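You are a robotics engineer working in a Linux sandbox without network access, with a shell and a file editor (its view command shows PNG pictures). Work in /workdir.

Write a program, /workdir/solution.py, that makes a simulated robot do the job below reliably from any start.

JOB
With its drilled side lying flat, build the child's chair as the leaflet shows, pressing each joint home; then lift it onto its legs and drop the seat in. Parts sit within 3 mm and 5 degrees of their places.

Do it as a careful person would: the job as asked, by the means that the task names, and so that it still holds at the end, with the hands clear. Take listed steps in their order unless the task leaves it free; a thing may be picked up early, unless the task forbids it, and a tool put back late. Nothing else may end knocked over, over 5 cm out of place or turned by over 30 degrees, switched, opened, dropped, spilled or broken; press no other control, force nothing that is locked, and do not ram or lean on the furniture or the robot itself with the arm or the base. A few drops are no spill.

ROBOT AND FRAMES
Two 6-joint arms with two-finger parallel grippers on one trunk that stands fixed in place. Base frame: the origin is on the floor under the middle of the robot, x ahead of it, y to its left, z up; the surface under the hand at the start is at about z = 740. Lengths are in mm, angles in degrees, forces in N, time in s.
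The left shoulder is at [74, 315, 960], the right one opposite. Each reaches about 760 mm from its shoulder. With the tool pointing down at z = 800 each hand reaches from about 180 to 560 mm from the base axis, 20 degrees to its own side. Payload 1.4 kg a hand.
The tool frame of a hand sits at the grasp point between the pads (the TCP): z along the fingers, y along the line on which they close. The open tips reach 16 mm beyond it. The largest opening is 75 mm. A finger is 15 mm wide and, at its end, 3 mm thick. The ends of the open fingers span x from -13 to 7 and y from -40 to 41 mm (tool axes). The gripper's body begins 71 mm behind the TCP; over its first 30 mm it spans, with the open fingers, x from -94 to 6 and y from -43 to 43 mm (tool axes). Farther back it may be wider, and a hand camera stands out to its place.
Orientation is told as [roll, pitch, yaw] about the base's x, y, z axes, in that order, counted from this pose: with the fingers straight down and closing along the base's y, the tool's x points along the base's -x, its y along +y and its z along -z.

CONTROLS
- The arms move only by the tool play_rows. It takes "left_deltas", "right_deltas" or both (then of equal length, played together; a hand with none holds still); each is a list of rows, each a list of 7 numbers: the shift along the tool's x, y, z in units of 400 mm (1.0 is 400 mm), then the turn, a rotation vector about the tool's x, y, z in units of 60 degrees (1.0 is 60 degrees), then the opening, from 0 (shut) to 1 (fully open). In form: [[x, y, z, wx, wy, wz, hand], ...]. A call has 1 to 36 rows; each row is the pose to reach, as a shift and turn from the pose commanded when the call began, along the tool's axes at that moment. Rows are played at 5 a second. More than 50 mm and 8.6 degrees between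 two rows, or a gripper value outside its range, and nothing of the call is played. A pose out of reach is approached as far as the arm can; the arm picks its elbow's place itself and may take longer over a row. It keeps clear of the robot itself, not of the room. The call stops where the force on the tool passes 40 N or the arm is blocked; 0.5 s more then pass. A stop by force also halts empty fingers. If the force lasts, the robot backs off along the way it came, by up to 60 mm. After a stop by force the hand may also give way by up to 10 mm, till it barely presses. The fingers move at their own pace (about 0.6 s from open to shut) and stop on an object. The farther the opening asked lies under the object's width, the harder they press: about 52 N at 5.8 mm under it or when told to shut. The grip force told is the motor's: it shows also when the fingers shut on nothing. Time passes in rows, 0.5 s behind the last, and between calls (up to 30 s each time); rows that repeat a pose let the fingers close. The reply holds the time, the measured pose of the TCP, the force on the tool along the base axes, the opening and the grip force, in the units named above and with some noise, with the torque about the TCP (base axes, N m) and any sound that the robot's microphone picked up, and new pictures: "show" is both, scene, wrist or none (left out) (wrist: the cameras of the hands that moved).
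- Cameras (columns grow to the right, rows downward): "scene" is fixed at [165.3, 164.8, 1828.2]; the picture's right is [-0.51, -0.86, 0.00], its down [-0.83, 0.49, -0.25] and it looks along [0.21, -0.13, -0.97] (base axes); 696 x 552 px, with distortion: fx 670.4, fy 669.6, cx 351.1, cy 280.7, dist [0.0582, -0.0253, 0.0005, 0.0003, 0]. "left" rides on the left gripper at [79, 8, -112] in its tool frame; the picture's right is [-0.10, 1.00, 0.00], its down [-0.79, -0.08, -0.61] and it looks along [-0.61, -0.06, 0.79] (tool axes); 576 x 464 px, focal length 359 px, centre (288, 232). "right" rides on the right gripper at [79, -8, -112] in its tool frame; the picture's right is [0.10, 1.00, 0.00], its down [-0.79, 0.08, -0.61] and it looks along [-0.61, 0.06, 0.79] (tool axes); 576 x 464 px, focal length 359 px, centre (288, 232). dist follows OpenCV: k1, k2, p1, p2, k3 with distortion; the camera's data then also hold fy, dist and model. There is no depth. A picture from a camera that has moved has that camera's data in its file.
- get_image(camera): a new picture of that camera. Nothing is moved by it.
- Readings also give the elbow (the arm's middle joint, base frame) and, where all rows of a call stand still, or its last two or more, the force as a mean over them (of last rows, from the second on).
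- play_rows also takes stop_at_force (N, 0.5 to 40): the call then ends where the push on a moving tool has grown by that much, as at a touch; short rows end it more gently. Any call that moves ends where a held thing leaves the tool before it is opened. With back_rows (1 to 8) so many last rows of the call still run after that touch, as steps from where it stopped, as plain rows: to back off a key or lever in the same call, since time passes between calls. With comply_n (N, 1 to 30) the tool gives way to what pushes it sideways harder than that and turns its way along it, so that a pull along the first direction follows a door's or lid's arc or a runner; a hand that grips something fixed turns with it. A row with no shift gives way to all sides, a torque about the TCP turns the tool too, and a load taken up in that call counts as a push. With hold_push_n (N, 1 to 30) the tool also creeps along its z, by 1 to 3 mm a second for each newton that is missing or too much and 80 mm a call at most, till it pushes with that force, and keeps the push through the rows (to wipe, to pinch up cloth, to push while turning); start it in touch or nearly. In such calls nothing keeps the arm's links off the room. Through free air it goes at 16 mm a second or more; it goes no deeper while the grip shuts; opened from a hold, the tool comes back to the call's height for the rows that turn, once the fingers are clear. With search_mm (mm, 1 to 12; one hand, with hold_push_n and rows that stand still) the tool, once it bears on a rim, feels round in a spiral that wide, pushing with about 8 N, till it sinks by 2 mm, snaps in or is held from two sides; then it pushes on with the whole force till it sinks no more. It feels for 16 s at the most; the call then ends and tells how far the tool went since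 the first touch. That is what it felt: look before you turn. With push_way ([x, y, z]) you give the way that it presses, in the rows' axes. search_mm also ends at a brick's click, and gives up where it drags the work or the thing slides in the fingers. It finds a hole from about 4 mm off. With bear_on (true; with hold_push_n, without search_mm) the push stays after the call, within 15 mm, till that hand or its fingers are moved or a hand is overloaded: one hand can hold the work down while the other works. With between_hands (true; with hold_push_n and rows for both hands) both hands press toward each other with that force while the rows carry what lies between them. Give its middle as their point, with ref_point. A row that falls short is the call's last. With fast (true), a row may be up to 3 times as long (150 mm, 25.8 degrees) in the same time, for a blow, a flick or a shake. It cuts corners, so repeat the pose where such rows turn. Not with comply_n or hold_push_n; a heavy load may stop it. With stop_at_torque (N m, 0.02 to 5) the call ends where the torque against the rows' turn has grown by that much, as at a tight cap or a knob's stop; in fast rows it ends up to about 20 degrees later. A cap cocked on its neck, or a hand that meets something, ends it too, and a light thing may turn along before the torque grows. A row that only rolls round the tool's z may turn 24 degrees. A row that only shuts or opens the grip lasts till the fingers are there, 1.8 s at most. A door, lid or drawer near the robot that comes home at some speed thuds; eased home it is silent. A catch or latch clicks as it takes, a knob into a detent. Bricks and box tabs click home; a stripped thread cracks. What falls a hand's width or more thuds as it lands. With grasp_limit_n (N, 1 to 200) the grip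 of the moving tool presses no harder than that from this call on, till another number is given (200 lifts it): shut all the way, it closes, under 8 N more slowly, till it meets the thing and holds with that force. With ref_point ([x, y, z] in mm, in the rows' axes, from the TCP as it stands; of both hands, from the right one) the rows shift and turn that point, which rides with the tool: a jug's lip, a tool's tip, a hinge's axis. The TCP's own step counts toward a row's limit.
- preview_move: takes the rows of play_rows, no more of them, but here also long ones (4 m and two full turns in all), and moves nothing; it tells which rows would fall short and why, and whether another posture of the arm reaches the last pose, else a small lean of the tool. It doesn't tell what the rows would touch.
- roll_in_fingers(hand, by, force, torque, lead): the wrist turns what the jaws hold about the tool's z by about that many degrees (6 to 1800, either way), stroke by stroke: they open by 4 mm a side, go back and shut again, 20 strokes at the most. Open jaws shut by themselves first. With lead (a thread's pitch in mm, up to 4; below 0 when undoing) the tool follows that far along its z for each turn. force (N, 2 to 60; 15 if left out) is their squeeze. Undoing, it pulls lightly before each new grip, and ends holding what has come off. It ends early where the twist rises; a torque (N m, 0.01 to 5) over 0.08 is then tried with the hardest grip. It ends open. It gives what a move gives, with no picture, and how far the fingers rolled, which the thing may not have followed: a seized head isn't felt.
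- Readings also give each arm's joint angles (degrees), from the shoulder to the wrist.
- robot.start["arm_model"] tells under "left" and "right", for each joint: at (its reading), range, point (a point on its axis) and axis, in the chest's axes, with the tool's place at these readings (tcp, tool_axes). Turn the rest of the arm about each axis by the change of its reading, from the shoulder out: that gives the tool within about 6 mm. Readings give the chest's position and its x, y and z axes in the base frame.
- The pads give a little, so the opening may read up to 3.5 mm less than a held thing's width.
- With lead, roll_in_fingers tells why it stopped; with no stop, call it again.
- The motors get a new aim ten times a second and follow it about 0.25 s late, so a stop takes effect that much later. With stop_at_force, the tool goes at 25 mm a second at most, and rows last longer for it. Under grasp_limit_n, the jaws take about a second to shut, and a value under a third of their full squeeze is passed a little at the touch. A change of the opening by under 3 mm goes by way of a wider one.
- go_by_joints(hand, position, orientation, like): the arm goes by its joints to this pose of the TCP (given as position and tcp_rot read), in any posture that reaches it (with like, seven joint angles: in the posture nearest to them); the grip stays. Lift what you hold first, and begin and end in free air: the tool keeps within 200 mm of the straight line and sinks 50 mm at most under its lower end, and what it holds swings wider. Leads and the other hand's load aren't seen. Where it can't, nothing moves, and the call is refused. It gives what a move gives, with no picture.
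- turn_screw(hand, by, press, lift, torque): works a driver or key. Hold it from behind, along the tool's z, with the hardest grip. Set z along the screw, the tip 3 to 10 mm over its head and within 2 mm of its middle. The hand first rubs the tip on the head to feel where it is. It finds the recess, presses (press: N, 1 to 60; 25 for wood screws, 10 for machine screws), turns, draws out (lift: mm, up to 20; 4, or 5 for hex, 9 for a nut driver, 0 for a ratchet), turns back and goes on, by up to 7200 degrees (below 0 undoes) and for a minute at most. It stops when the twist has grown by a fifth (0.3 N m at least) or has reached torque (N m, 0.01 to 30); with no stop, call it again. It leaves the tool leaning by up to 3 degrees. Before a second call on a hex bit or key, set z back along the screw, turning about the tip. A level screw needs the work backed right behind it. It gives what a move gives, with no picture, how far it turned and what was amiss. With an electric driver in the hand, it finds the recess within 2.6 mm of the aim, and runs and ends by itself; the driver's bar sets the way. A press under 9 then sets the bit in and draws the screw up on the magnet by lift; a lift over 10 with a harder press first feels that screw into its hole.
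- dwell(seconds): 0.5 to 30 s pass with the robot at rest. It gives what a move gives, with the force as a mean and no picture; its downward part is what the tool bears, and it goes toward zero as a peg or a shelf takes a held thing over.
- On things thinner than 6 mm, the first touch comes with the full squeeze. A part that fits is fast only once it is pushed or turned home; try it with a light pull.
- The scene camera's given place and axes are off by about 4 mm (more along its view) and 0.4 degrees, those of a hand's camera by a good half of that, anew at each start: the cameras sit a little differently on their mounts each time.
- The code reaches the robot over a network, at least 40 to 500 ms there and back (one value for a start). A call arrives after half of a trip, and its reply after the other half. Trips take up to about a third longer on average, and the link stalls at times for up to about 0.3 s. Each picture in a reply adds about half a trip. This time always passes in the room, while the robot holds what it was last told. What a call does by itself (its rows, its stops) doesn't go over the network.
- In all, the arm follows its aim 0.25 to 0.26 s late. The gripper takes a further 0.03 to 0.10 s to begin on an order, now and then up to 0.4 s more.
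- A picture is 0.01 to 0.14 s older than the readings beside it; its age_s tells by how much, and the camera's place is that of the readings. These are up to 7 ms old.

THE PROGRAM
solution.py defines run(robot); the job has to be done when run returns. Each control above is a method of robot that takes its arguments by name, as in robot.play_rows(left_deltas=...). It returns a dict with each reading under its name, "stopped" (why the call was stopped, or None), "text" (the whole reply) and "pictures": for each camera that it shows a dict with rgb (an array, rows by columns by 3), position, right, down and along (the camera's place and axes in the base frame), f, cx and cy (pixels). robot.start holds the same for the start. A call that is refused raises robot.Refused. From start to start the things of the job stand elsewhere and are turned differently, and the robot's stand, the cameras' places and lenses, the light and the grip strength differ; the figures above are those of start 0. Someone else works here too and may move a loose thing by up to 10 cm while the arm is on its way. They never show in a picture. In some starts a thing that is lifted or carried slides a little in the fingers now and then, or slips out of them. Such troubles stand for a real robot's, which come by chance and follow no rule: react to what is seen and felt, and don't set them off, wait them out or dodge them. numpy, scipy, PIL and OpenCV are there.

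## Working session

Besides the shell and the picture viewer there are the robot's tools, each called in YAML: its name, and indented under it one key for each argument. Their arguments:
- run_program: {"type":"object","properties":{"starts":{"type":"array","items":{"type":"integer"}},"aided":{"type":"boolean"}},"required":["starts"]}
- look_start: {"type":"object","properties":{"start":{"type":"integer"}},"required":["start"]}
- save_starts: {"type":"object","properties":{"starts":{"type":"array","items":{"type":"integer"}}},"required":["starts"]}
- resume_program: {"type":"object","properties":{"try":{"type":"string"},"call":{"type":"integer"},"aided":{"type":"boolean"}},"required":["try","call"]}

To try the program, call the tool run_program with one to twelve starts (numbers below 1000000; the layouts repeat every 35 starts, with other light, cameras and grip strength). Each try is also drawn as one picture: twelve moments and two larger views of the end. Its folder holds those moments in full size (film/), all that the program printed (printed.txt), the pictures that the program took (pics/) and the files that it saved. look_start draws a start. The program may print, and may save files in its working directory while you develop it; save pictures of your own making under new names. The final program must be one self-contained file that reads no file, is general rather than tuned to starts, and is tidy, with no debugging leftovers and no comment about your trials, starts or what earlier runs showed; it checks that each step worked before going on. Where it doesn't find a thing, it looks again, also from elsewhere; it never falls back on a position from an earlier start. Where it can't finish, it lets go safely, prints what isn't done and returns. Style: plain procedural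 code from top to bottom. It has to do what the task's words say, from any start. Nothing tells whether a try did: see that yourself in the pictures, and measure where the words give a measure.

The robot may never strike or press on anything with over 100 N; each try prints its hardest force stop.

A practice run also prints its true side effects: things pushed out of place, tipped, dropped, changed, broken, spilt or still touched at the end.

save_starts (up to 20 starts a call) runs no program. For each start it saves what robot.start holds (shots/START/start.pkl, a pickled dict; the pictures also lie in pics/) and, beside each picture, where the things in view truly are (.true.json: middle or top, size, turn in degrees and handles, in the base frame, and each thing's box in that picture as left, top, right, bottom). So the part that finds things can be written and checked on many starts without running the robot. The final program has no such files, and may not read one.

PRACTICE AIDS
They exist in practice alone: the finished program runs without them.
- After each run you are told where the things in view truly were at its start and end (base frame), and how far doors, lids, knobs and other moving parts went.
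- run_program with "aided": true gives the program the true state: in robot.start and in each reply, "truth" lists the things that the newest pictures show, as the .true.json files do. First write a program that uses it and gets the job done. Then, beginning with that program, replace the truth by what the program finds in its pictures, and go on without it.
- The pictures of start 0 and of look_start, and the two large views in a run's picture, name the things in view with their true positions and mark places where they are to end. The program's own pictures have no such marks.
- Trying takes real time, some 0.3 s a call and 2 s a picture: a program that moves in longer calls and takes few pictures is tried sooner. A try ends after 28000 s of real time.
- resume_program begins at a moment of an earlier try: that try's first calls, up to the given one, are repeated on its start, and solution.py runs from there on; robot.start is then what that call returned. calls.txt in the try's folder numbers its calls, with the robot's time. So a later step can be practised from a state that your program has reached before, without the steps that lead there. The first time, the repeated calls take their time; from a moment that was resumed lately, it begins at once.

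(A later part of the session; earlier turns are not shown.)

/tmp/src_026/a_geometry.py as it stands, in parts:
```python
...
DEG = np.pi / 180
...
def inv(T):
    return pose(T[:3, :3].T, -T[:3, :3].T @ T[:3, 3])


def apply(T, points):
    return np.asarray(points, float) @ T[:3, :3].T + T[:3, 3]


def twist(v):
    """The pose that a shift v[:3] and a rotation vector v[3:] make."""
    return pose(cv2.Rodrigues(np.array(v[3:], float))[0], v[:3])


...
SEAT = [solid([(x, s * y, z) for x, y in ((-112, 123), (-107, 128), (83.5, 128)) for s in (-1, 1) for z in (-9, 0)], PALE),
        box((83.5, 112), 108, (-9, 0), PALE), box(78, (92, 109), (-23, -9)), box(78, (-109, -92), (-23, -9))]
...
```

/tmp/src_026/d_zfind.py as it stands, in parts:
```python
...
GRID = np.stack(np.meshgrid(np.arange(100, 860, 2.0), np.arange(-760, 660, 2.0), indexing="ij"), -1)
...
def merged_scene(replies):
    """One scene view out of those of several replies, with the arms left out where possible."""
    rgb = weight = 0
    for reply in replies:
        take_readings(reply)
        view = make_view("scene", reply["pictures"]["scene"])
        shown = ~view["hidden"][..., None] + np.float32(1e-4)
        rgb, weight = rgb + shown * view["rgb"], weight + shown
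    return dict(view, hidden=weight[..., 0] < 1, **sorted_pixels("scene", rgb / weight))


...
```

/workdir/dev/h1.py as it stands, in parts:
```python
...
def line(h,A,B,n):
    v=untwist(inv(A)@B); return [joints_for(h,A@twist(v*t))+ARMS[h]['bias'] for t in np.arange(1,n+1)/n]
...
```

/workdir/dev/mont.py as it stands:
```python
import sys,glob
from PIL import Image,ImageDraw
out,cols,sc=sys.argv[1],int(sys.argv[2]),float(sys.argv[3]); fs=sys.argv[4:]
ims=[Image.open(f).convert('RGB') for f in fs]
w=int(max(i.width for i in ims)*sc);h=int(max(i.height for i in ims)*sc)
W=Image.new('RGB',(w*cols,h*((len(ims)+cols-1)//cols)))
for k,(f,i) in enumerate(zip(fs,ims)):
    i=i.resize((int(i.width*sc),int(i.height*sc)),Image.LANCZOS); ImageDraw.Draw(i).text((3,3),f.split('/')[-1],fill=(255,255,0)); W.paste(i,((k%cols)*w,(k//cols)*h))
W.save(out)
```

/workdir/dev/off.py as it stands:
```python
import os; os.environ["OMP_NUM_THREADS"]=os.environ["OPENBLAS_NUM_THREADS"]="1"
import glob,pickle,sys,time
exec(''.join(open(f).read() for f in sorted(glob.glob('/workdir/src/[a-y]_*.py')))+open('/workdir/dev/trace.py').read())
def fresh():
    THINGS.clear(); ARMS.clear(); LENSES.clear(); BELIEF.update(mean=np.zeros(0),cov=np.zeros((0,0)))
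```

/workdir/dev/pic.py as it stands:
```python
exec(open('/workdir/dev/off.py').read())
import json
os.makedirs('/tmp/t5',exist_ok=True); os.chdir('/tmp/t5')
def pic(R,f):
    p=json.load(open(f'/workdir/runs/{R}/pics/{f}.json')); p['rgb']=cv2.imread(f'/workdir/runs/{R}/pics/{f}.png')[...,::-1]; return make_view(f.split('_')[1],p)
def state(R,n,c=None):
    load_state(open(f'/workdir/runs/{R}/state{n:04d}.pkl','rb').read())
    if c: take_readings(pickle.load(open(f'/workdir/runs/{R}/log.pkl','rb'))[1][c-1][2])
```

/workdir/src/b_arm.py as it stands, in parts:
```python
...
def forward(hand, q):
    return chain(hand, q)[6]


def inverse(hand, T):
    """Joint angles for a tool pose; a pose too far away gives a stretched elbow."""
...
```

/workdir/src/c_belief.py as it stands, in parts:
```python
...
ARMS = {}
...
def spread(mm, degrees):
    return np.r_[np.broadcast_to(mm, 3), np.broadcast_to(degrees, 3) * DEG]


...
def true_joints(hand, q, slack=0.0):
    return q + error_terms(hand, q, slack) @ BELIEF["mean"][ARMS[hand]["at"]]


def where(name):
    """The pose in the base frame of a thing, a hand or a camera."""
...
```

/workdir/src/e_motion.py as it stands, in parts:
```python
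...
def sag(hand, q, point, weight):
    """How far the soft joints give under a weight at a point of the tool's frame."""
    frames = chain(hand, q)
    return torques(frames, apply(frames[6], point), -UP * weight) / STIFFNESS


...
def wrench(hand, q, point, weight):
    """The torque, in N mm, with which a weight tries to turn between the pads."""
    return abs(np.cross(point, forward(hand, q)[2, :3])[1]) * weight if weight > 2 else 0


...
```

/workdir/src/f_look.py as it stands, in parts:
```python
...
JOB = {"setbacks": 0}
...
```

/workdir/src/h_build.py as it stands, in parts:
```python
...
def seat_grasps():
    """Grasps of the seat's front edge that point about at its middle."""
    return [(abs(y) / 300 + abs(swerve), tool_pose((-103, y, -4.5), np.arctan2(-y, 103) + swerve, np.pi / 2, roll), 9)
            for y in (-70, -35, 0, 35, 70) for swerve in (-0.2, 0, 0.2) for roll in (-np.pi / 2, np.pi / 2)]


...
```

View /workdir/v/m.png

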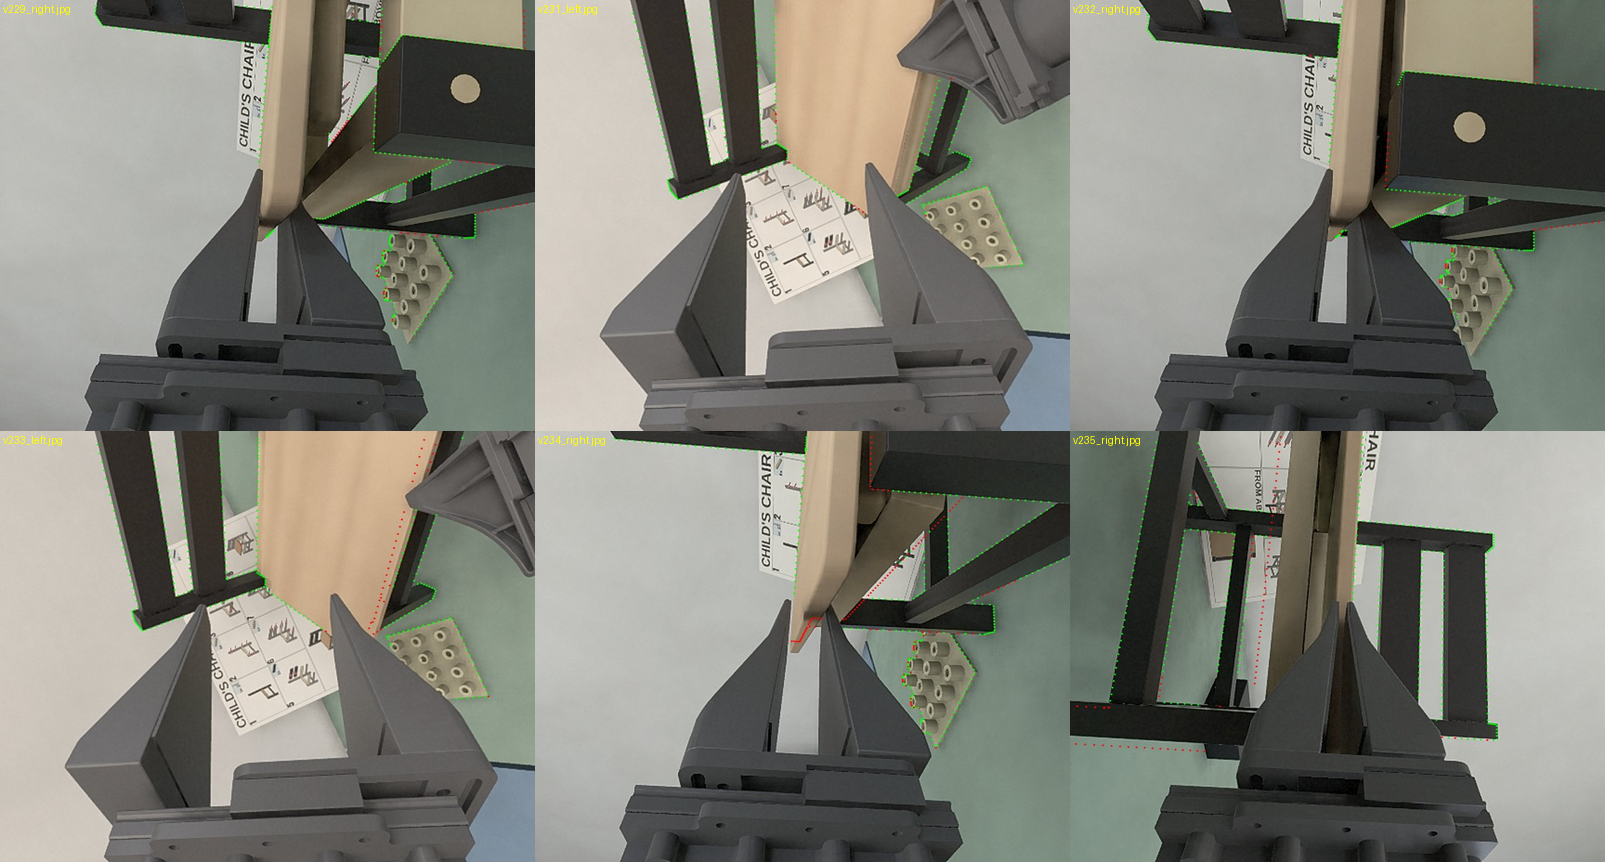

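```bash
cd /workdir; awk '/STEP drop_seat/{f=1} f' runs/027_start93/notes.txt | grep -v cand | head -90 | cut -c1-260
```

```text
[1748s c474] STEP drop_seat_in ()
[1748s c474] plan seat right 1.1 17 [ 0.7   0.72 -0.07] [-103.   -70.    -4.5] [ -27.   58.  112.  -53.  -71. -107.] [ 69.  69.  50. -24.  48. -79.] [ 72.  70.  49. -23.  51. -78.]
[1773s c478]   view 234 right 9 tray:0.42 rail 1:0.68 rail 3:0.30
[1776s c479] ease right [-0.83  0.   -1.09] [ 0.09  0.08  0.29 -0.36  0.19  0.19] bias [ 0.09 -0.19  0.22 -0.37  0.12 -0.03] F [-1.   1.3 -0.8]
[1776s c479]   view 235 right 9 tray:0.52
[1776s c479] doubt [0.54 2.29 0.23]
[1776s c480]   view 236 scene 8 
[1776s c480] doubt2 [0.38 0.61 0.17]
[1780s c481] ease right [-0.69 -0.69  0.83] [ 0.03 -0.09  0.31 -0.48  0.15 -0.03] bias [ 0.09 -0.18  0.17 -0.3   0.1  -0.03] F [ 0.7 -0.1  0.2]
[1782s c482] grasped seat 9.0 |seat T[675, -330, 800] y-90 t3 d[0.6 2.6 9. ]
[1787s c483]   view 237 right 8 seat:0.90 tray:0.62
[1787s c483] lifted |seat T[675, -331, 863] y-90 t5 d[ 2.4  1.1 13.1] [ 573.87 -399.98  881.22] [ 1.7 -1.2 -4.2] (array([  6.34,   1.47, 104.07]), np.float64(3.1324968))
[1809s c486]   view 238 right 6 seat:0.44
[1809s c486] SLID seat
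[1809s c486]   view 239 right 6 seat:0.69
[1818s c487]   view 240 left 6 seat:0.30 rail 2:0.56
[1818s c487] NOT SLID seat
[1825s c488] ease right [-1.2  -0.03  0.14] [ 0.03 -0.31  0.5   0.43 -0.15 -0.76] bias [ 0.07  0.03 -0.18 -0.6   0.21  0.5 ] F [-1.9 -1.9 -4.8]
[1825s c488]   view 241 right 5 seat:0.53 lower:0.51 rail 2:0.62
[1825s c488] NOT SLID seat
[1825s c489]   view 242 left 7 seat:0.12 lower:0.65 upper:0.41 rail 2:0.36
[1825s c489] SLID seat
[1825s c489]   view 243 left 6 seat:0.49 lower:0.65 upper:0.54 rail 2:0.21
[1825s c489] look [-3.6   0.86  0.71  0.11  0.43  0.64] [18.93 41.03  9.79] |seat T[485, 355, 950] y-75 t2 d[ 38.  -55.5  12.7] |lower T[619, 390, 940] y-24 t90 d[-1.6  4.3  0. ]
[1825s c489] CHECKPOINT seat lined up
[1836s c490] ease right [-0.54  0.67 -0.19] [-0.02  0.18 -0.17  0.07  0.03 -0.31] bias [ 0.07  0.03 -0.18 -0.6   0.21  0.5 ] F [-1.8 -3.1 -2.5]
[1838s c491] ease right [-0.76  0.59 -2.56] [ 0.11  0.31 -0.08  0.16  0.04 -0.27] bias [ 0.07  0.03 -0.18 -0.6   0.21  0.5 ] F [-2.1 -4.4 -1.5]
[1842s c492] ease right [ 0.78 -0.68 -3.16] [-0.01  0.16  0.16  0.4   0.   -0.08] bias [ 0.07  0.03 -0.18 -0.6   0.21  0.5 ] F [ 1.4  6.7 -4.4]
[1842s c493]   view 244 left 8 seat:0.47 rail 0:0.11 rail 2:0.67
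[1842s c493] NOT SLID seat
[1842s c493]   view 245 right 5 seat:0.54 rail 2:0.52
[1842s c493] SLID seat
[1842s c493]   view 246 right 5 seat:0.56 rail 2:0.52
[1842s c493] threaded True [21.83 19.03  0.25 26.81 17.    0.18 19.71 17.95  2.1 ] |seat T[518, 349, 944] y-80 t2 d[ 32.7 -56.3  16.7] |lower T[619, 390, 940] y-24 t90 d[-0.9  4.3  0. ]
[1853s c494] ease right [-3.41  1.03 -2.01] [ 0.27  0.    0.38 -0.03  0.16 -0.33] bias [-0.12  0.03 -0.45 -0.58  0.1   0.73] F [ -5.4 -13.4   0. ]
[1853s c494]   view 247 right 7 seat:0.96 rail 2:0.17
[1853s c495]   view 248 left 7 seat:0.98
[1853s c495] look [  -4.47  132.4   -86.5    -2.83   13.64 -122.08   -2.83   41.73    0.17] [0.66 0.51 0.4 ] |seat T[531, 345, 946] y-81 t0 d[ 0.2  4.3 10.9] |lower T[619, 390, 940] y-24 t90 d[-1.3  4.   0. ]
[1853s c495] SETBACK drop_seat_in () the right arm cannot bring seat to its place
[1853s c495] CHECKPOINT setback
[1864s c497] SETBACK drop_seat_in () the right arm finds no free way
[1864s c497] CHECKPOINT setback
[1866s c498] SETBACK drop_seat_in () the right arm finds no free way
[1866s c498] CHECKPOINT setback
[1867s c499] SETBACK drop_seat_in () the right arm finds no free way
[1867s c499] CHECKPOINT setback
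[1869s c500] SETBACK drop_seat_in () the right arm finds no free way
[1869s c500] CHECKPOINT setback
[1871s c501] SETBACK drop_seat_in () the right arm finds no free way
[1871s c501] CHECKPOINT setback
[1895s c506] wall 3611.62 cpu 369.3
[1895s c506] CHECKPOINT end
```

```bash
cd /workdir; R=runs/027_start93; python3 dev/mont.py v/m.png 3 0.62 $R/v237*.jpg $R/v238*.jpg $R/v239*.jpg $R/v240*.jpg $R/v247*.jpg $R/v248*.jpg; cat src/d_vision.py | sed -n 1,280p
```

```text
# ---------------------------------------------------------------- seeing

FINGER_EDGES = np.array([[(7, 2.93, 9.2), (7, 6.51, -10.82)], [(7, 9.23, -18.48), (7, 21.17, -46.93)],
                         [(-44.2, 1.48, -30.29), (-26.27, 0.25, -10.71)]])
FINGER_SHADOW = 18
SEARCH_STAGES = (((1.3, 7), (0.5, 5)), ((0.6, 5), (0.25, 4), (0.1, 3)))


def above(x, limit, softness):
    return 0.5 + 0.5 * np.tanh((x - limit) / softness)


def sorted_pixels(camera, rgb):
    """Sorts the pixels by their colour relative to the green mat's."""
    logs = np.log(cv2.GaussianBlur(rgb.astype(np.float32), (0, 0), 0.9) + 6)
    tones = np.dstack([logs.mean(2), logs[..., 0] - logs[..., 1], logs[..., 1] - logs[..., 2]])
    lens, few = LENSES[camera], tones[::3, ::3].reshape(-1, 3)
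    if lens["mat"] is None:
        green = few[(few[:, 2] - few[:, 1] > 0.22) & (few[:, 2] > -0.02)]
    else:
        green = few[(np.abs(few - lens["mat"]) < (0.7, 0.05, 0.06)).all(1)]
    if len(green) > 1500 or lens["mat"] is None:
        lens["mat"] = np.r_[np.percentile(green[:, 0], 60), np.median(green[:, 1:], axis=0)]
    light, red, yellow = np.moveaxis(tones - lens["mat"].astype(np.float32), 2, 0)
    mat = (1 - above(red, 0.085, 0.04)) * above(light, -1.05, 0.15)
    pale = above(red + yellow, 0.23, 0.06) * (1 - mat) * above(light, -0.95, 0.15)
    dark = (1 - mat) * (1 - pale) * above(-light, 0.5, 0.15)
    dull = np.maximum(dark, 0.55 * (1 - mat) * (1 - pale) * above(-light, -0.15, 0.15))
    wood = pale * above(red + yellow, 0.37, 0.04)
    return {"rgb": rgb, "kinds": np.dstack([1 - mat, dark, pale, wood, dull]), "green": (mat > 0.5) & (np.abs(yellow) < 0.1)}


def make_view(camera, picture):
    view = {"camera": camera, "f": np.array([picture["f"], picture.get("fy", picture["f"])]),
            "dist": picture.get("dist", np.zeros(5)), "centre": np.array([picture["cx"], picture["cy"]]) - 0.5,
            "T": where(camera + " camera"), **sorted_pixels(camera, picture["rgb"])}
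    rows, columns = view["rgb"].shape[:2]
    pixels = np.dstack(np.meshgrid(np.arange(3.5, columns, 8), np.arange(3.5, rows, 8)))
    rays = np.dstack([(pixels - view["centre"]) / view["f"], np.ones(pixels.shape[:2])])
    rays[..., :2] += (pixels - project(view, rays)) / view["f"]
    robot = present_arm("left") + present_arm("right") + [(np.eye(4), TRUNK)]
    met = np.isfinite(cast(robot, view["T"][:3, 3], rays.reshape(-1, 3) @ view["T"][:3, :3].T)[0])
    view["hidden"] = cv2.resize(grown(met.reshape(rays.shape[:2]), 1).astype(np.uint8), (columns, rows)) > 0
    return view


def project(view, points):
    x, y = points[..., 0] / points[..., 2], points[..., 1] / points[..., 2]
    k1, k2, p1, p2, k3 = view["dist"]
    r = x * x + y * y
    s = 1 + r * (k1 + r * (k2 + r * k3)) + BELIEF["mean"][LENSES[view["camera"]]["at"]][0]
    return view["centre"] + view["f"] * np.stack([x * s + 2 * p1 * x * y + p2 * (r + 2 * x * x),
                                                  y * s + p1 * (r + 2 * y * y) + 2 * p2 * x * y], -1)


def in_picture(view, points):
    ahead = (points[..., 2] > 30) & (np.abs(points[..., :2]).max(-1) < points[..., 2])
    pixels = project(view, np.where(ahead[..., None], points, 1))
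    return ahead & (pixels > 5).all(-1) & (pixels < np.array(view["rgb"].shape[1::-1]) - 6).all(-1), pixels


def sample(image, pixels):
    return cv2.remap(image, pixels.astype(np.float32), None, cv2.INTER_LINEAR, borderMode=cv2.BORDER_REPLICATE)


def cast(shapes, eye, rays):
    """For each ray: at what multiple of its length it first meets a solid, and that solid's colour."""
    depth, colour = np.full(len(rays), np.inf), np.full(len(rays), MAT)
    units = rays / np.linalg.norm(rays, axis=1)[:, None]
    for T, solids in shapes:
        local_eye = apply(inv(T), eye)
        for s in solids:
            to = apply(T, s["middle"]) - eye
            beside = to @ to - s["radius"] ** 2
            near = np.flatnonzero(units @ to > np.sqrt(beside)) if beside > 0 else np.arange(len(rays))
            rate = (s["planes"][:, :3] @ T[:3, :3].T) @ rays[near].T + 1e-12
            t = -(s["planes"][:, :3] @ local_eye + s["planes"][:, 3])[:, None] / rate
            enter, leave = np.where(rate < 0, t, -np.inf).max(0), np.where(rate > 0, t, np.inf).min(0)
            hit = (enter < leave) & (enter > 0) & (enter < depth[near])
            depth[near[hit]], colour[near[hit]] = enter[hit], s["colour"]
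    return depth, colour


def edge_points(name, eye, focal):
    """Rows of point, direction, colour and weight along the edges of a thing that face the eye."""
    rows = []
    for s in THINGS[name]["solids"]:
        if s["colour"] == OTHER:
            continue
        facing = (s["planes"][:, :3] @ eye + s["planes"][:, 3] > 0)[s["edges"][:, 2:]].sum(1)
        p, q = s["corners"][s["edges"][(facing == 1) | (facing == 2) & (len(s["planes"]) == 6), :2].T]
        length = np.linalg.norm(q - p, axis=1)
        pixels = length * focal / np.maximum(np.linalg.norm((p + q) / 2 - eye, axis=1), 120)
        counts = (pixels / np.clip(pixels / 12, 3, 7)).astype(int) + 1
        k = np.repeat(np.arange(len(p)), counts)
        t = (np.arange(len(k)) - (np.cumsum(counts) - counts)[k] + 0.5) / counts[k]
        t /= t + (1 - t) * np.clip(np.linalg.norm(q - eye, axis=1) / np.linalg.norm(p - eye, axis=1), 0.4, 2.5)[k]
        rows.append(np.c_[p[k] + t[:, None] * (q - p)[k], ((q - p) / length[:, None])[k], np.full(len(k), s["colour"]),
                          (np.minimum(pixels / 8, np.sqrt(pixels / 8)) / counts)[k]])
    return np.vstack(rows)


def outline(view, names):
    """The points of these things at which the picture should show a change of colour."""
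    camera = where(view["camera"] + " camera")
    rows = []
    for k, name in enumerate(names):
        M = inv(camera) @ where(name)
        E = edge_points(name, inv(M)[:3, 3], view["f"][0])
        if is_dowel(name) and THINGS[name]["parent"] in ARMS:
            E = E[apply(THINGS[name]["T"], E[:, :3])[:, 2] > FINGER_SHADOW]
        rows.append(np.c_[apply(M, E[:, :3]), E[:, 3:6] @ M[:3, :3].T, E[:, 6:], np.full(len(E), k)])
    E = np.vstack(rows)
    E = E[in_picture(view, E[:, :3])[0]]
    X = E[:, :3]
    pixels = project(view, X)
    normals = (project(view, X + E[:, 3:6]) - pixels)[:, ::-1] * (1, -1)
    normals /= np.linalg.norm(normals, axis=1)[:, None] + 1e-9
    aside = np.pad(normals, ((0, 0), (0, 1))) * X[:, 2:] / view["f"][0]
    rays = np.vstack([X + k * aside for k in (0, -3, -0.2, 0.2, 3, -6, 6)]) @ camera[:3, :3].T
    shapes = [(where(n), THINGS[n]["solids"]) for n in bodies() if n != "room"] + present_arm("left") + present_arm("right")
    depth, colour = (a.reshape(7, -1) for a in cast(shapes, camera[:3, 3], rays))
    own = colour == E[:, 6]
    beyond = np.where(own[2], colour[3], colour[2])
    good = ((depth[0] > 1 - 0.5 / X[:, 2]) & (colour[1] == colour[2]) & (colour[3] == colour[4]) & (own[2] != own[3])
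            & (colour != OTHER).all(0) & ((E[:, 6] != CARD) | (beyond == MAT)))
    normals[own[3]] *= -1
    kind = np.where(E[:, 6] == DARK, 4, np.where(beyond == CARD, 3, 2))
    found = {"X": X, "pixels": pixels, "normals": normals, "kind": kind, "weight": E[:, 7], "owner": E[:, 8].astype(int)}
    return {key: value[good] for key, value in found.items()}


def pixel_rates(view, X, ways):
    """How far points move in the picture, along the given ways, with a small motion in the camera's frame."""
    g = np.c_[ways, -(ways * X[:, :2]).sum(1) / X[:, 2]] * view["f"][0] / X[:, 2:]
    return np.c_[g, np.cross(X, g)]


def find_edges(view, pixels, normals, kind, reach):
    """How far along each normal the colour kind ends, and whether such an end was found."""
    t = np.arange(-2 * reach - 8, 2 * reach + 9) / 2
    lines = pixels[:, None] + t[:, None] * normals[:, None]
    along, each = (normals[:, ::-1] * (1, -1))[:, None], np.arange(len(pixels))
    own = sample(view["kinds"], lines)[each, :, kind]
    rgb = view["rgb"].astype(np.float32)
    rgb = np.mean([sample(rgb, lines + k * along) for k in (-1.5, -0.5, 0.5, 1.5)], axis=0)
    fit = own[:, 3:-13] * (1 - own[:, 13:-3])
    slope = np.linalg.norm(rgb[:, 10:-6] - rgb[:, 6:-10], axis=2)
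    slope = np.minimum(slope / (slope * (fit > 0.3) + 1e-3).max(1)[:, None], 1)
    best = (np.minimum(fit, 0.5) * (0.5 + slope) * (1 - 0.3 * (t[8:-8] / reach) ** 2)).argmax(1)
    around = rgb[each[:, None], best[:, None] + np.arange(17)]
    change = around[:, 12:15].mean(1) - around[:, 2:5].mean(1)
    steep = np.einsum("ntc,nc->nt", around[:, 4:-2] - around[:, 2:-4], change)
    steep = np.maximum(steep - 0.3 * steep.max(1)[:, None], 0)
    return t[best + 8] + steep @ np.arange(-2.5, 3, 0.5) / (steep.sum(1) + 1e-9), fit[each, best] > 0.3


def rough_match(view, line, root, unsure, stages):
    """Tries random changes of the unknowns, root @ z, and gives the z whose outline fits best."""
    some = np.argsort(RANDOM.random(len(unsure)) / np.minimum(unsure, 5) ** 2)[:220]
    X, pixels, normals, kind, owner, weight = (line[key][some] for key in ("X", "pixels", "normals", "kind", "owner", "weight"))
    motion = root[:-3].reshape(-1, 6, root.shape[1])[owner]
    rates = np.stack([np.einsum("ni,nij->jn", pixel_rates(view, X, np.tile(way, (len(X), 1))), motion)
                      for way in np.eye(2)], -1)
    best, each = np.zeros((1, root.shape[1])), np.arange(len(X))
    for width, step in stages:
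        tries = np.repeat(best, 1500 // len(best), axis=0)
        tries = np.vstack([best, tries + width * RANDOM.normal(size=tries.shape) * RANDOM.uniform(0.2, 1.3, (len(tries), 1))])
        at = pixels + np.tensordot(tries, rates, 1)
        inside, outside = (sample(view["kinds"], at + s * step * normals)[:, each, kind] for s in (-1, 1))
        best = tries[np.argsort(-(inside * (1 - outside)) @ weight)[:12]]
    return best[0]


def match(view, names):
    """Fits the unknowns to a picture. Gives the new mean and covariance, for each thing in sight the
    share of its outline that was found, and the things that took a random search. The belief is left as it was."""
    prior, cov = BELIEF["mean"].copy(), BELIEF["cov"]
    camera, lens = view["camera"] + " camera", LENSES[view["camera"]]["at"]
    result, rough = (prior, cov, {}), []
    for round_ in range(9):
        line = outline(view, names)
        n = len(line["X"])
        if n < 6:
            break
        into, own = adjoint(inv(where(camera))), sensitivity(camera)
        G = np.vstack([into @ (sensitivity(name) - own) for name in names] + [np.eye(len(prior))[lens]])
        S = G @ cov @ G.T
        A = np.zeros((n, len(G)))
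        A[np.arange(n)[:, None], 6 * line["owner"][:, None] + np.arange(6)] = pixel_rates(view, line["X"], line["normals"])
        A[:, -3:] = np.c_[((line["pixels"] - view["centre"]) * line["normals"]).sum(1), line["kind"] == 4, line["kind"] < 4]
        unsure = np.sqrt(((A @ S) * A).sum(1))
        if round_ == 0:
            reach = int(np.clip(3 * np.sort(unsure)[-4] + 2, 4, 14))
            rough = [name for k, name in enumerate(names) if (unsure[line["owner"] == k] > 5).sum() > 3]
        if rough and round_ < 2:
            values, vectors = np.linalg.eigh(S)
            values, vectors = values[values > 1e-11], vectors[:, values > 1e-11]
            z = rough_match(view, line, vectors * np.sqrt(values), unsure, SEARCH_STAGES[round_])
            BELIEF["mean"] = BELIEF["mean"] + cov @ G.T @ (vectors / np.sqrt(values)) @ z
            continue
        offsets, found = find_edges(view, line["pixels"], line["normals"], line["kind"], reach)
        offsets -= A[:, -2:] @ BELIEF["mean"][lens][1:]
        misfit, total = offsets, offsets + A @ G @ (BELIEF["mean"] - prior)
        noise = np.hypot(0.45, 0.15 * view["f"][0] / line["X"][:, 2])
        for k in range(8):
            w = found * line["weight"] / noise ** 2 / (1 + (misfit / np.maximum(reach / 1.5 ** k, 1.5 * noise)) ** 2) ** 2
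            H = A.T @ (A * w[:, None])
            gain = np.linalg.inv(np.eye(len(S)) + H @ S)
            pull = gain @ (A.T @ (w * total))
            misfit = total - A @ S @ pull
        BELIEF["mean"] = prior + cov @ G.T @ pull
        hits = found & (np.abs(misfit) < 2.5 * noise)
        result = (BELIEF["mean"], cov - cov @ G.T @ gain @ H @ G @ cov,
                  {name: np.r_[hits[line["owner"] == k], 1, 1].mean() for k, name in enumerate(names) if (line["owner"] == k).sum() >= 6})
        moved = np.percentile(np.abs(offsets - misfit), 98)
        if reach <= 4 and moved < 2:
            break
        reach = int(np.clip(2 * moved, max(reach // 2, 3), reach))
    BELIEF["mean"] = prior
    return *result, rough


def best_match(view, names):
    """Tries again where a fit that hangs on chance leaves something unexplained."""
    fits = [match(view, names)]
    while len(fits) < 3 and any(fits[-1][2].get(name, 0) < 0.75 for name in fits[-1][3]):
        fits.append(match(view, names))
    return max(fits, key=lambda fit: sum(share - 0.5 for share in fit[2].values()))[:3]


def adopt(mean, cov):
    BELIEF.update(mean=mean, cov=(cov + cov.T) / 2)
    for thing in THINGS.values():
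        thing["T"] = thing["T"] @ twist(mean[thing["at"]])
        mean[thing["at"]] = 0


def track(view, names=None):
    """Learns from the things that the picture shows about where they are expected.
    Gives the share of each one's outline that was found."""
    names, shares = names or parts_known(), {}
    while names:
        mean, cov, seen = best_match(view, names)
        shares.update(seen)
        poor = [name for name in seen if seen[name] < 0.5]
        if all(is_dowel(name) and THINGS[name]["parent"] not in ARMS for name in poor) and len(poor) < len(seen):
            adopt(mean, cov)
            break
        names = [name for name in seen if name not in poor and not (is_dowel(name) and THINGS[name]["parent"] in poor)]
    view["T"] = where(view["camera"] + " camera")
    for name in shares:
        THINGS[name]["suspect"] |= shares[name] < 0.15 and THINGS[name]["parent"] is None
    trace_view(view, shares)  #DEV
    return shares


def sight_fingers(view):
    """Finds how a hand's camera sits on its mount from the outline of the fingers."""
    hand = view["camera"]
    prior, cov, at = BELIEF["mean"].copy(), BELIEF["cov"], THINGS[hand + " camera"]["at"]
    lines = np.array([(np.linspace(a, b, 12)[::s] + (0, ARMS[hand]["gap"] / 2, 0)) * (1, s, 1)
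                      for s in (-1, 1) for a, b in FINGER_EDGES])
    for reach in (18, 12, 8, 5, 3, 3):
        X = apply(inv(where(hand + " camera")) @ where(hand), lines)
        pixels = project(view, X)
        normals = np.repeat((pixels[:, -1] - pixels[:, 0])[:, ::-1] * (1, -1), 12, axis=0)
        normals /= np.linalg.norm(normals, axis=1)[:, None]
        offsets, found = find_edges(view, pixels.reshape(-1, 2), normals, np.zeros(len(normals), int), reach)
        A = -pixel_rates(view, X.reshape(-1, 3), normals)[found]
        noise = np.diag(0.6 * (1 + (offsets[found] * 4 / reach) ** 2))
        gain = cov[:, at] @ A.T @ np.linalg.inv(A @ cov[at, at] @ A.T + noise)
        BELIEF["mean"] = prior + gain @ (offsets[found] + A @ BELIEF["mean"][at])
    if (found & (np.abs(offsets) < 0.7)).sum() >= 30:
        adopt(BELIEF["mean"], cov - gain @ A @ cov[at])
        return True
    BELIEF["mean"] = prior
    return False
```

View /workdir/v/m.png

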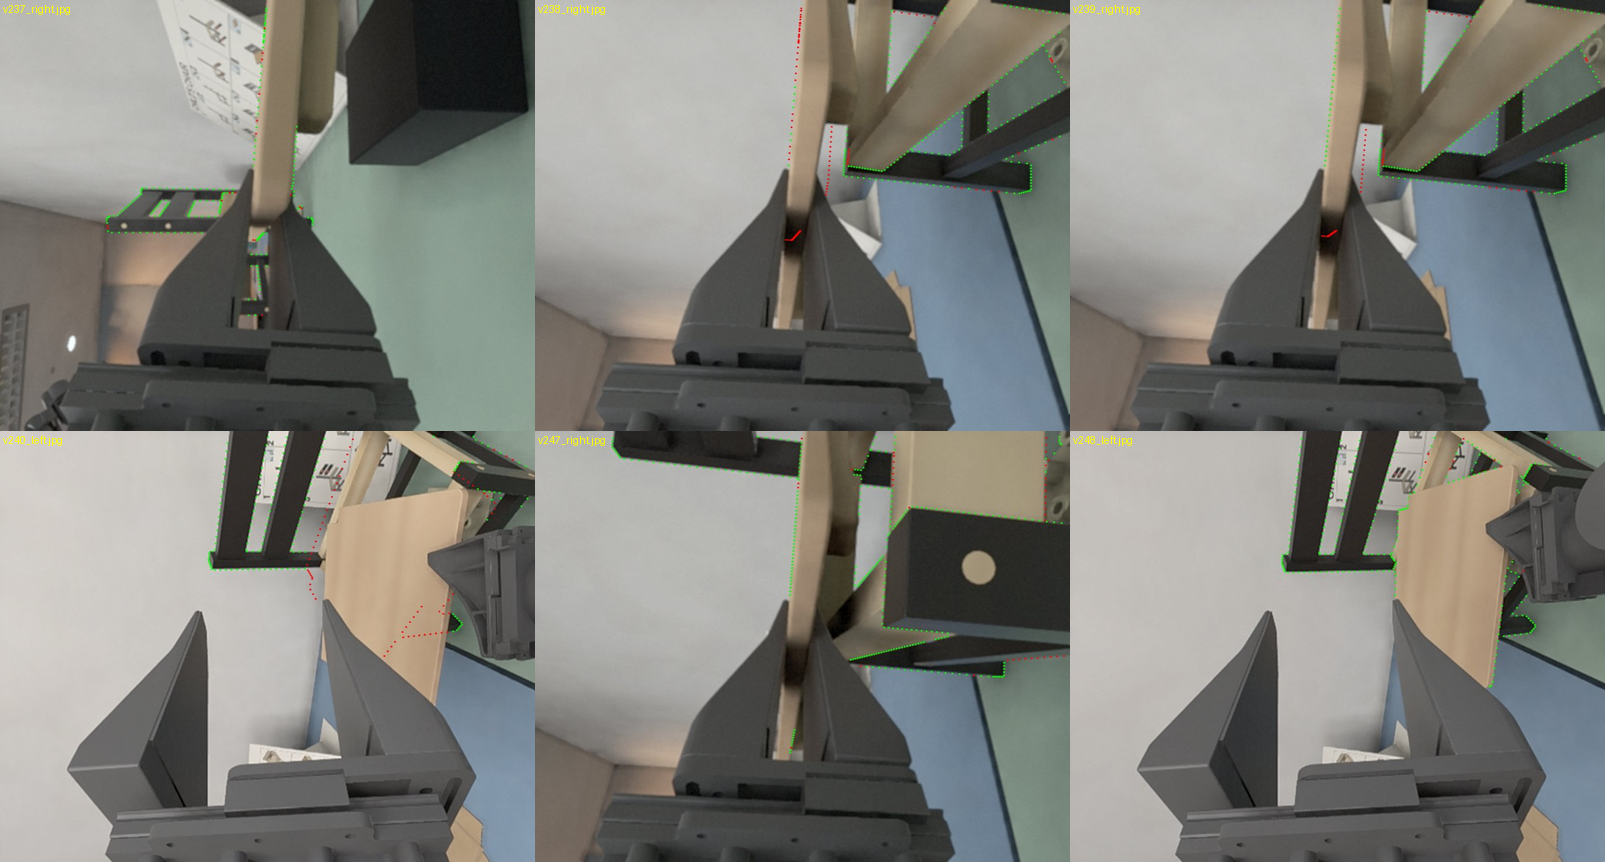

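```bash
cd /workdir; cat > /tmp/path.py <<'F'
exec(open('/workdir/dev/pic.py').read())
def aims(R,n,hand,c1):
    state(R,n); log=pickle.load(open(f'/workdir/runs/{R}/log.pkl','rb'))[1]
    A=forward(hand,ARMS[hand]['aim']); out=[]
    for c in range(n+1,c1+1):
        k,kw,r=log[c-1]
        if k=='play_rows' and hand+'_deltas' in kw:
            Ts=[A@twist(np.array(row[:6])*spread(400,60)) for row in kw[hand+'_deltas']]; A=Ts[-1]; out.append((c,Ts,r))
    return out
if __name__=='__main__':
  for c,Ts,r in aims('027_start93',474,'right',486):
    if c<483: continue
    print('call',c,r['right_position'],r['right_force'],r['right_ft_torque'],r['right_finger_gap'],r['right_grip_force'])
    for T in Ts[::3]:
        q=inverse('right',T); b=(np.array([6.3,1.5,104]),3.13); q=q+sag('right',q,*b); P=forward('right',q)
        print('   ',P[:3,3].round(),'y axis',P[:3,1],'wrench',round(wrench('right',q,*b)),(q/DEG).round())
F
python3 /tmp/path.py
```

```text
call 483 [572.7, -402.0, 883.3] [1.7, -1.2, -4.2] [-0.22, 0.32, -0.04] 8.6 51.6
    [ 565. -399.  790.] y axis [-0.19  0.05 -0.98] wrench 52 [-27.  63. 113. -67. -71. -98.]
    [ 566. -399.  807.] y axis [-0.17  0.03 -0.99] wrench 44 [-27.  60. 114. -67. -71. -98.]
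    [ 568. -399.  824.] y axis [-0.15  0.02 -0.99] wrench 37 [-27.  58. 115. -66. -71. -99.]
    [ 569. -399.  841.] y axis [-0.12  0.01 -0.99] wrench 29 [-27.  55. 116. -66. -72. -99.]
    [ 570. -399.  858.] y axis [-0.1  -0.   -0.99] wrench 21 [-27.  53. 116. -65. -72. -99.]
    [ 571. -400.  875.] y axis [-0.08 -0.02 -1.  ] wrench 13 [-27.  50. 117. -64. -72. -99.]
    [ 572. -400.  887.] y axis [-0.06 -0.02 -1.  ] wrench 8 [ -27.   48.  117.  -64.  -72. -100.]
call 484 [633.9, -278.3, 1424.0] [-7.1, -3.6, -8.1] [-0.07, 0.31, 0.07] 9.0 51.6
    [ 573. -401.  891.] y axis [-0.07 -0.02 -1.  ] wrench 9 [-27.  48. 117. -63. -72. -99.]
    [ 586. -413.  942.] y axis [-0.09 -0.   -1.  ] wrench 18 [-28.  40. 114. -51. -71. -98.]
    [ 589. -421. 1006.] y axis [-0.11  0.02 -0.99] wrench 27 [-28.  30. 110. -38. -70. -97.]
    [ 580. -423. 1071.] y axis [-0.14  0.04 -0.99] wrench 36 [-28.  21. 107. -24. -69. -95.]
    [ 568. -420. 1110.] y axis [-0.15  0.05 -0.99] wrench 42 [-29.  15. 104. -16. -69. -95.]
    [ 596. -416. 1134.] y axis [-0.09 -0.01 -1.  ] wrench 12 [-25.  17.  99. -16. -61. -96.]
    [ 635. -404. 1179.] y axis [ 0.02 -0.1  -0.99] wrench 33 [-20.  20.  89. -16. -49. -98.]
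    [ 665. -386. 1231.] y axis [ 0.12 -0.18 -0.98] wrench 69 [ -14.   23.   80.  -16.  -35. -100.]
    [ 681. -362. 1286.] y axis [ 0.22 -0.24 -0.95] wrench 88 [  -8.   26.   70.  -16.  -22. -103.]
    [ 681. -336. 1340.] y axis [ 0.31 -0.27 -0.91] wrench 87 [  -2.   29.   60.  -16.   -8. -105.]
    [ 666. -310. 1387.] y axis [ 0.38 -0.27 -0.88] wrench 67 [   5.   32.   49.  -16.    6. -107.]
    [ 638. -285. 1423.] y axis [ 0.44 -0.24 -0.87] wrench 29 [  11.   36.   39.  -16.   21. -110.]
call 485 [359.1, 263.8, 1140.3] [-3.7, -16.5, -6.0] [-0.19, 0.19, -0.02] 9.0 52.0
    [ 628. -273. 1429.] y axis [ 0.45 -0.21 -0.87] wrench 14 [  14.   37.   36.  -15.   25. -110.]
    [ 633. -216. 1407.] y axis [ 0.42 -0.14 -0.9 ] wrench 4 [  20.   39.   34.  -13.   29. -108.]
    [ 629. -151. 1382.] y axis [ 0.37 -0.06 -0.93] wrench 7 [  27.   41.   33.  -10.   33. -105.]
    [ 616.  -87. 1359.] y axis [ 0.32  0.   -0.95] wrench 16 [  34.   43.   32.   -8.   37. -103.]
    [ 595.  -26. 1335.] y axis [ 0.26  0.05 -0.96] wrench 23 [  41.   44.   31.   -5.   41. -100.]
    [ 565.   31. 1313.] y axis [ 0.2   0.08 -0.98] wrench 28 [ 48.  46.  29.  -3.  45. -98.]
    [ 528.   84. 1291.] y axis [ 0.15  0.1  -0.98] wrench 32 [ 54.  48.  28.  -1.  49. -96.]
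    [ 484.  132. 1270.] y axis [ 0.1   0.11 -0.99] wrench 34 [ 61.  50.  27.   2.  53. -93.]
    [ 435.  174. 1250.] y axis [ 0.06  0.11 -0.99] wrench 35 [ 67.  52.  26.   4.  57. -91.]
    [ 380.  210. 1231.] y axis [ 0.02  0.11 -0.99] wrench 34 [ 74.  54.  25.   6.  61. -88.]
    [ 344.  228. 1219.] y axis [-0.    0.1  -0.99] wrench 34 [ 78.  55.  24.   8.  63. -87.]
    [ 352.  247. 1182.] y axis [-0.   0.1 -1. ] wrench 31 [ 78.  58.  28.   1.  62. -87.]
call 486 [379.9, 287.2, 993.1] [0.6, 2.0, -1.2] [-0.27, 0.27, -0.02] 9.0 52.5
    [ 364.  269. 1119.] y axis [-0.    0.09 -1.  ] wrench 27 [ 77.  62.  34.  -9.  60. -87.]
    [ 373.  282. 1053.] y axis [-0.    0.07 -1.  ] wrench 23 [ 76.  67.  40. -19.  58. -88.]
    [380. 285. 994.] y axis [-0.    0.06 -1.  ] wrench 20 [ 75.  71.  46. -29.  56. -88.]
    [381. 284. 989.] y axis [-0.    0.06 -1.  ] wrench 20 [ 75.  71.  46. -30.  56. -88.]
    [381. 284. 989.] y axis [-0.    0.06 -1.  ] wrench 20 [ 75.  71.  46. -30.  56. -88.]
```

```bash
cd /workdir; R=runs/027_start93; ls $R/film; python3 dev/mont.py v/m.png 2 1 $R/pics/000_scene.png $(ls $R/film/* | tail -2 | head -1)
```

```text
00_0s.png
01_45s.png
02_131s.png
03_189s.png
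04_303s.png
05_474s.png
06_708s.png
07_919s.png
08_1136s.png
09_1331s.png
10_1643s.png
11_1895s.png
```

View /workdir/v/m.png

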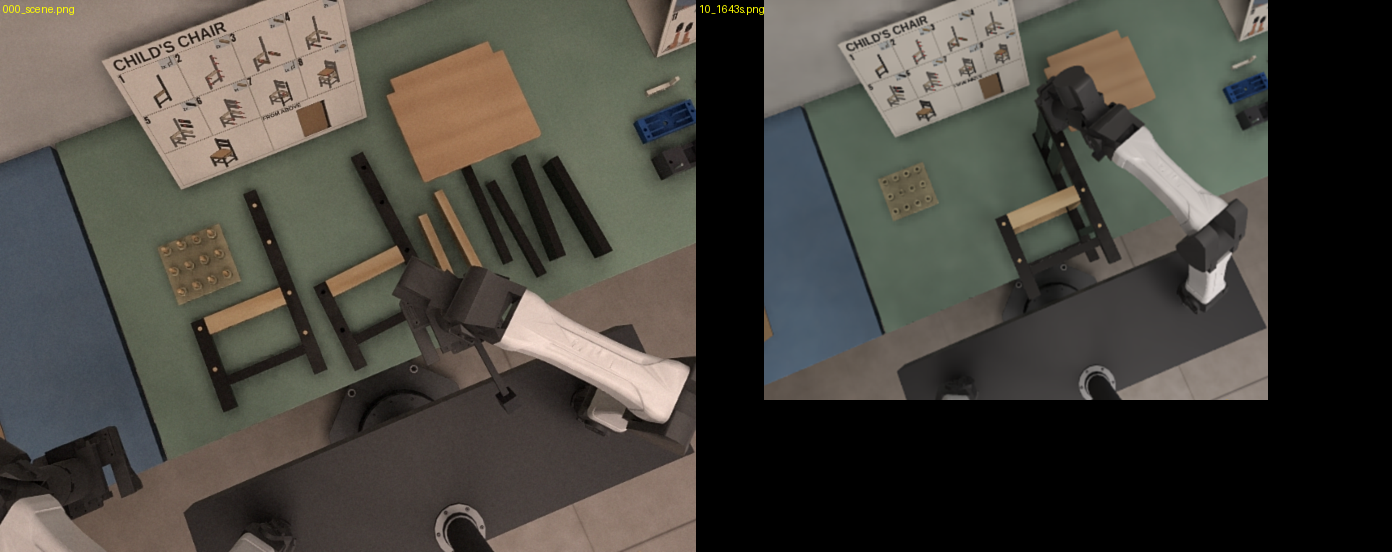

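```bash
cd /workdir; grep -h " edge " runs/027_*/notes.txt | cut -c1-420; cat > /tmp/q.py <<'F'
exec(open('/tmp/path.py').read().split("if __name__")[0])
state('027_start93',474)
m=JOB['table']; print('table x',GRID[m.any(1),0,0][[0,-1]])
G=[g for c,g,w in seat_grasps() if abs(g[1,3]+70)<1 and abs(g[0,2]-.7)<.03 and g[2,1]<0][0]
for c,Ts,r in aims('027_start93',474,'right',486):
    if c<484: continue
    for T in Ts[::3]:
        q=inverse('right',T); b=(np.array([6.3,1.5,104]),3.13); q=q+sag('right',q,*b); P=where('right base')@forward('right',true_joints('right',q))@inv(G)
        pts=np.vstack([apply(P,s['corners']) for s in SEAT]); print(c,pts[pts[:,0].argmax()])
F
python3 /tmp/q.py
```

```text
[46s c8] edge 242.0 [(858, -760), (858, -700), (858, -560), (858, -420), (858, -280), (752, -260), (752, -140), (752, 0), (752, 140), (858, 180), (858, 280), (242, -900), (242, 370)] -760.0
[41s c8] edge 244.0 [(858, -660), (858, -560), (858, -420), (858, -280), (758, -140), (758, 0), (758, 140), (760, 280), (858, 300), (858, 420), (244, -900), (244, 472)] -676.0
[43s c8] edge 150.0 [(858, -720), (858, -700), (858, -560), (858, -420), (858, -280), (660, -200), (648, -140), (648, 0), (648, 140), (858, 240), (858, 280), (150, -900), (150, 420)] -730.0
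[44s c8] edge 240.0 [(858, -560), (858, -420), (858, -280), (858, -140), (804, -80), (756, -60), (752, 0), (750, 140), (748, 240), (748, 280), (838, 360), (858, 380), (858, 420), (240, -900), (240, 578)] -572.0
[40s c8] edge 238.0 [(858, -620), (858, -560), (858, -420), (858, -280), (858, -140), (744, -100), (744, 0), (748, 140), (750, 240), (750, 280), (858, 340), (858, 420), (238, -900), (238, 518)] -632.0
[45s c8] edge 238.0 [(858, -620), (858, -560), (858, -420), (858, -280), (858, -140), (746, -80), (746, 0), (760, 120), (762, 140), (748, 220), (748, 280), (750, 340), (858, 360), (858, 420), (238, -900), (238, 526)] -626.0
[42s c8] edge 152.0 [(858, -560), (858, -420), (858, -280), (858, -140), (656, -60), (654, 0), (654, 140), (652, 280), (858, 380), (858, 420), (152, -900), (152, 576)] -572.0
[41s c8] edge 150.0 [(858, -660), (858, -560), (858, -420), (858, -280), (668, -140), (658, -80), (660, -40), (660, 0), (662, 140), (664, 280), (858, 300), (858, 420), (150, -900), (150, 474)] -674.0
[45s c8] edge 242.0 [(858, -660), (858, -560), (858, -420), (858, -280), (760, -160), (760, -140), (758, 0), (758, 140), (858, 280), (858, 420), (242, -900), (242, 478)] -672.0
[43s c8] edge 152.0 [(858, -620), (858, -560), (858, -420), (858, -280), (858, -140), (630, -80), (626, -40), (622, 0), (638, 140), (612, 240), (610, 280), (840, 360), (842, 420), (152, -900), (152, 526)] -622.0
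table x [240. 858.]
484 [ 790.13 -436.33  881.85]
484 [ 804.79 -237.99  925.06]
484 [ 811.31 -251.2   986.71]
484 [ 805.36 -257.79 1049.11]
484 [ 795.42 -258.43 1087.15]
484 [ 835.09 -271.39 1112.7 ]
484 [ 891.35 -290.14 1161.56]
484 [ 934.03 -304.7  1238.92]
484 [ 955.2  -315.79 1327.59]
484 [ 951.38 -326.16 1417.54]
484 [ 923.26 -338.79 1496.87]
484 [ 879.98 -322.14 1546.34]
485 [ 866.4  -321.81 1555.81]
485 [ 880.75 -252.75 1518.99]
485 [ 885.94 -207.94 1481.47]
485 [ 882.14 -129.19 1439.92]
485 [ 867.21  -52.44 1399.89]
485 [ 841.98   20.86 1361.65]
485 [ 807.39   89.5  1325.45]
485 [ 764.45  152.5  1291.47]
485 [ 714.24  209.02 1259.9 ]
485 [ 657.82  258.46 1230.89]
485 [ 619.8   285.63 1214.09]
485 [ 627.53  308.12 1175.9 ]
486 [ 638.56  336.34 1111.82]
486 [ 647.48  354.7  1045.18]
486 [653.19 362.46 985.67]
486 [653.6  362.77 980.28]
486 [653.6  362.77 980.28]
```

```bash
cd /workdir; cat > /tmp/q.py <<'F'
import pickle,numpy as np,cv2
ims=[]
for s in (0,3,8,11,16,23,24,30):
    p=pickle.load(open(f'/workdir/shots/{s}/start.pkl','rb'))['pictures']['scene']
    R=np.array([p['right'],p['down'],p['along']]); X,Y=np.meshgrid(np.arange(1150,50,-3.),np.arange(800,-900,-3.),indexing='ij')
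    P=(np.dstack([X,Y,X*0+740])-p['position'])@R.T
    uv=cv2.projectPoints(P.reshape(-1,3),np.zeros(3),np.zeros(3),np.array([[p['f'],0,p['cx']],[0,p['fy'],p['cy']],[0,0,1]]),np.array(p['dist'],float))[0].reshape(*X.shape,2).astype('f4')
    im=cv2.remap(p['rgb'][...,::-1].copy(),uv,None,cv2.INTER_LINEAR)
    for x in (850,950): cv2.line(im,(0,(1150-x)//3),(40,(1150-x)//3),(0,0,255)); cv2.putText(im,str(x),(42,(1150-x)//3),0,.4,(0,0,255)); [cv2.circle(im,(u,(1150-x)//3),1,(0,0,255),-1) for u in range(80,560,20)]
    cv2.putText(im,str(s),(5,20),0,.6,(0,255,255)); ims.append(im)
ims.append(ims[0]*0)
cv2.imwrite('/workdir/v/m.png',np.vstack([np.hstack(ims[k:k+3]) for k in (0,3,6)]))
F
python3 /tmp/q.py; sed -n 1,60p src/d_zfind.py
```

```text
# ---------------------------------------------------------------- finding things

GRID = np.stack(np.meshgrid(np.arange(100, 860, 2.0), np.arange(-760, 660, 2.0), indexing="ij"), -1)


def silhouette(view, shapes):
    """Which pixels of a view the shapes cover."""
    image = np.zeros(view["rgb"].shape[:2], np.uint8)
    back = inv(view["T"])
    for T, solids in shapes:
        for s in solids:
            X = apply(back @ T, s["corners"])
            if (np.abs(X[:, :2]).max(1) > 1.1 * X[:, 2]).any():
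                X = apply(back @ T, s["points"])
                X = X[np.abs(X[:, :2]).max(1) < 1.1 * X[:, 2]]
            if len(X):
                cv2.fillConvexPoly(image, cv2.convexHull(np.round(project(view, X) * 16).astype(np.int32)), 1, shift=4)
    return image


def grown(mask, cells):
    return cv2.dilate(mask.astype(np.uint8), np.ones((2 * cells + 1,) * 2)) > 0


def evidence(view, name, colour):
    """For each pixel: above 0 if it has this colour and no other thing explains it, below 0 on bare mat."""
    others = [(where(n), [s for s in THINGS[n]["solids"] if s["colour"] != OTHER and min(s["colour"], PALE) == colour])
              for n in bodies() if not rides_on(n, name)]
    bare = cv2.erode(1 - view["kinds"][..., 0], np.ones((3, 3)))
    return -2 * bare + view["kinds"][..., colour] * ~grown(silhouette(view, others), 2)


def slice_at(view, layer, height):
    """A picture layer carried onto a level plane, and where the view sees that plane."""
    seen, pixels = in_picture(view, apply(inv(view["T"]), np.dstack([GRID, np.full(GRID.shape[:2], height)])))
    return sample(layer, pixels), seen & (sample(view["hidden"].astype(np.uint8), pixels) == 0)


def footprint(shapes, size=GRID.shape[:2], origin=GRID[0, 0]):
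    """The shapes from above, drawn on a grid of 2 mm."""
    image = np.zeros(size, np.uint8)
    for T, solids in shapes:
        for s in solids:
            cells = (apply(T, s["corners"])[:, 1::-1] - origin[::-1]) / 2
            cv2.fillConvexPoly(image, cv2.convexHull(np.round(cells * 16).astype(np.int32)), 1, shift=4)
    return image > 0


def likely_poses(views, parts, rest, turn, allowed):
    """Scores and poses at which a thing may lie that rests in the pose rest, turned by up to turn."""
    corners = apply(rest, np.vstack([s["corners"] for solids, _ in parts for s in solids]))
    maps = []
    for _, layers in parts:
        values, seen = zip(*(slice_at(view, layer, corners[:, 2].max() - 3) for view, layer in zip(views, layers)))
        maps.append(((np.array(values) * seen).sum(0) / np.maximum(np.sum(seen, axis=0), 1)).astype(np.float32))
    half = int(np.linalg.norm(corners[:, :2], axis=1).max() / 2) + 6
    best, best_yaw = np.zeros(GRID.shape[:2], np.float32), np.zeros(GRID.shape[:2])
    for yaw in np.arange(0, turn, max(3 * DEG, 3 / half)):
        score = 0
        for (solids, _), values in zip(parts, maps):
```

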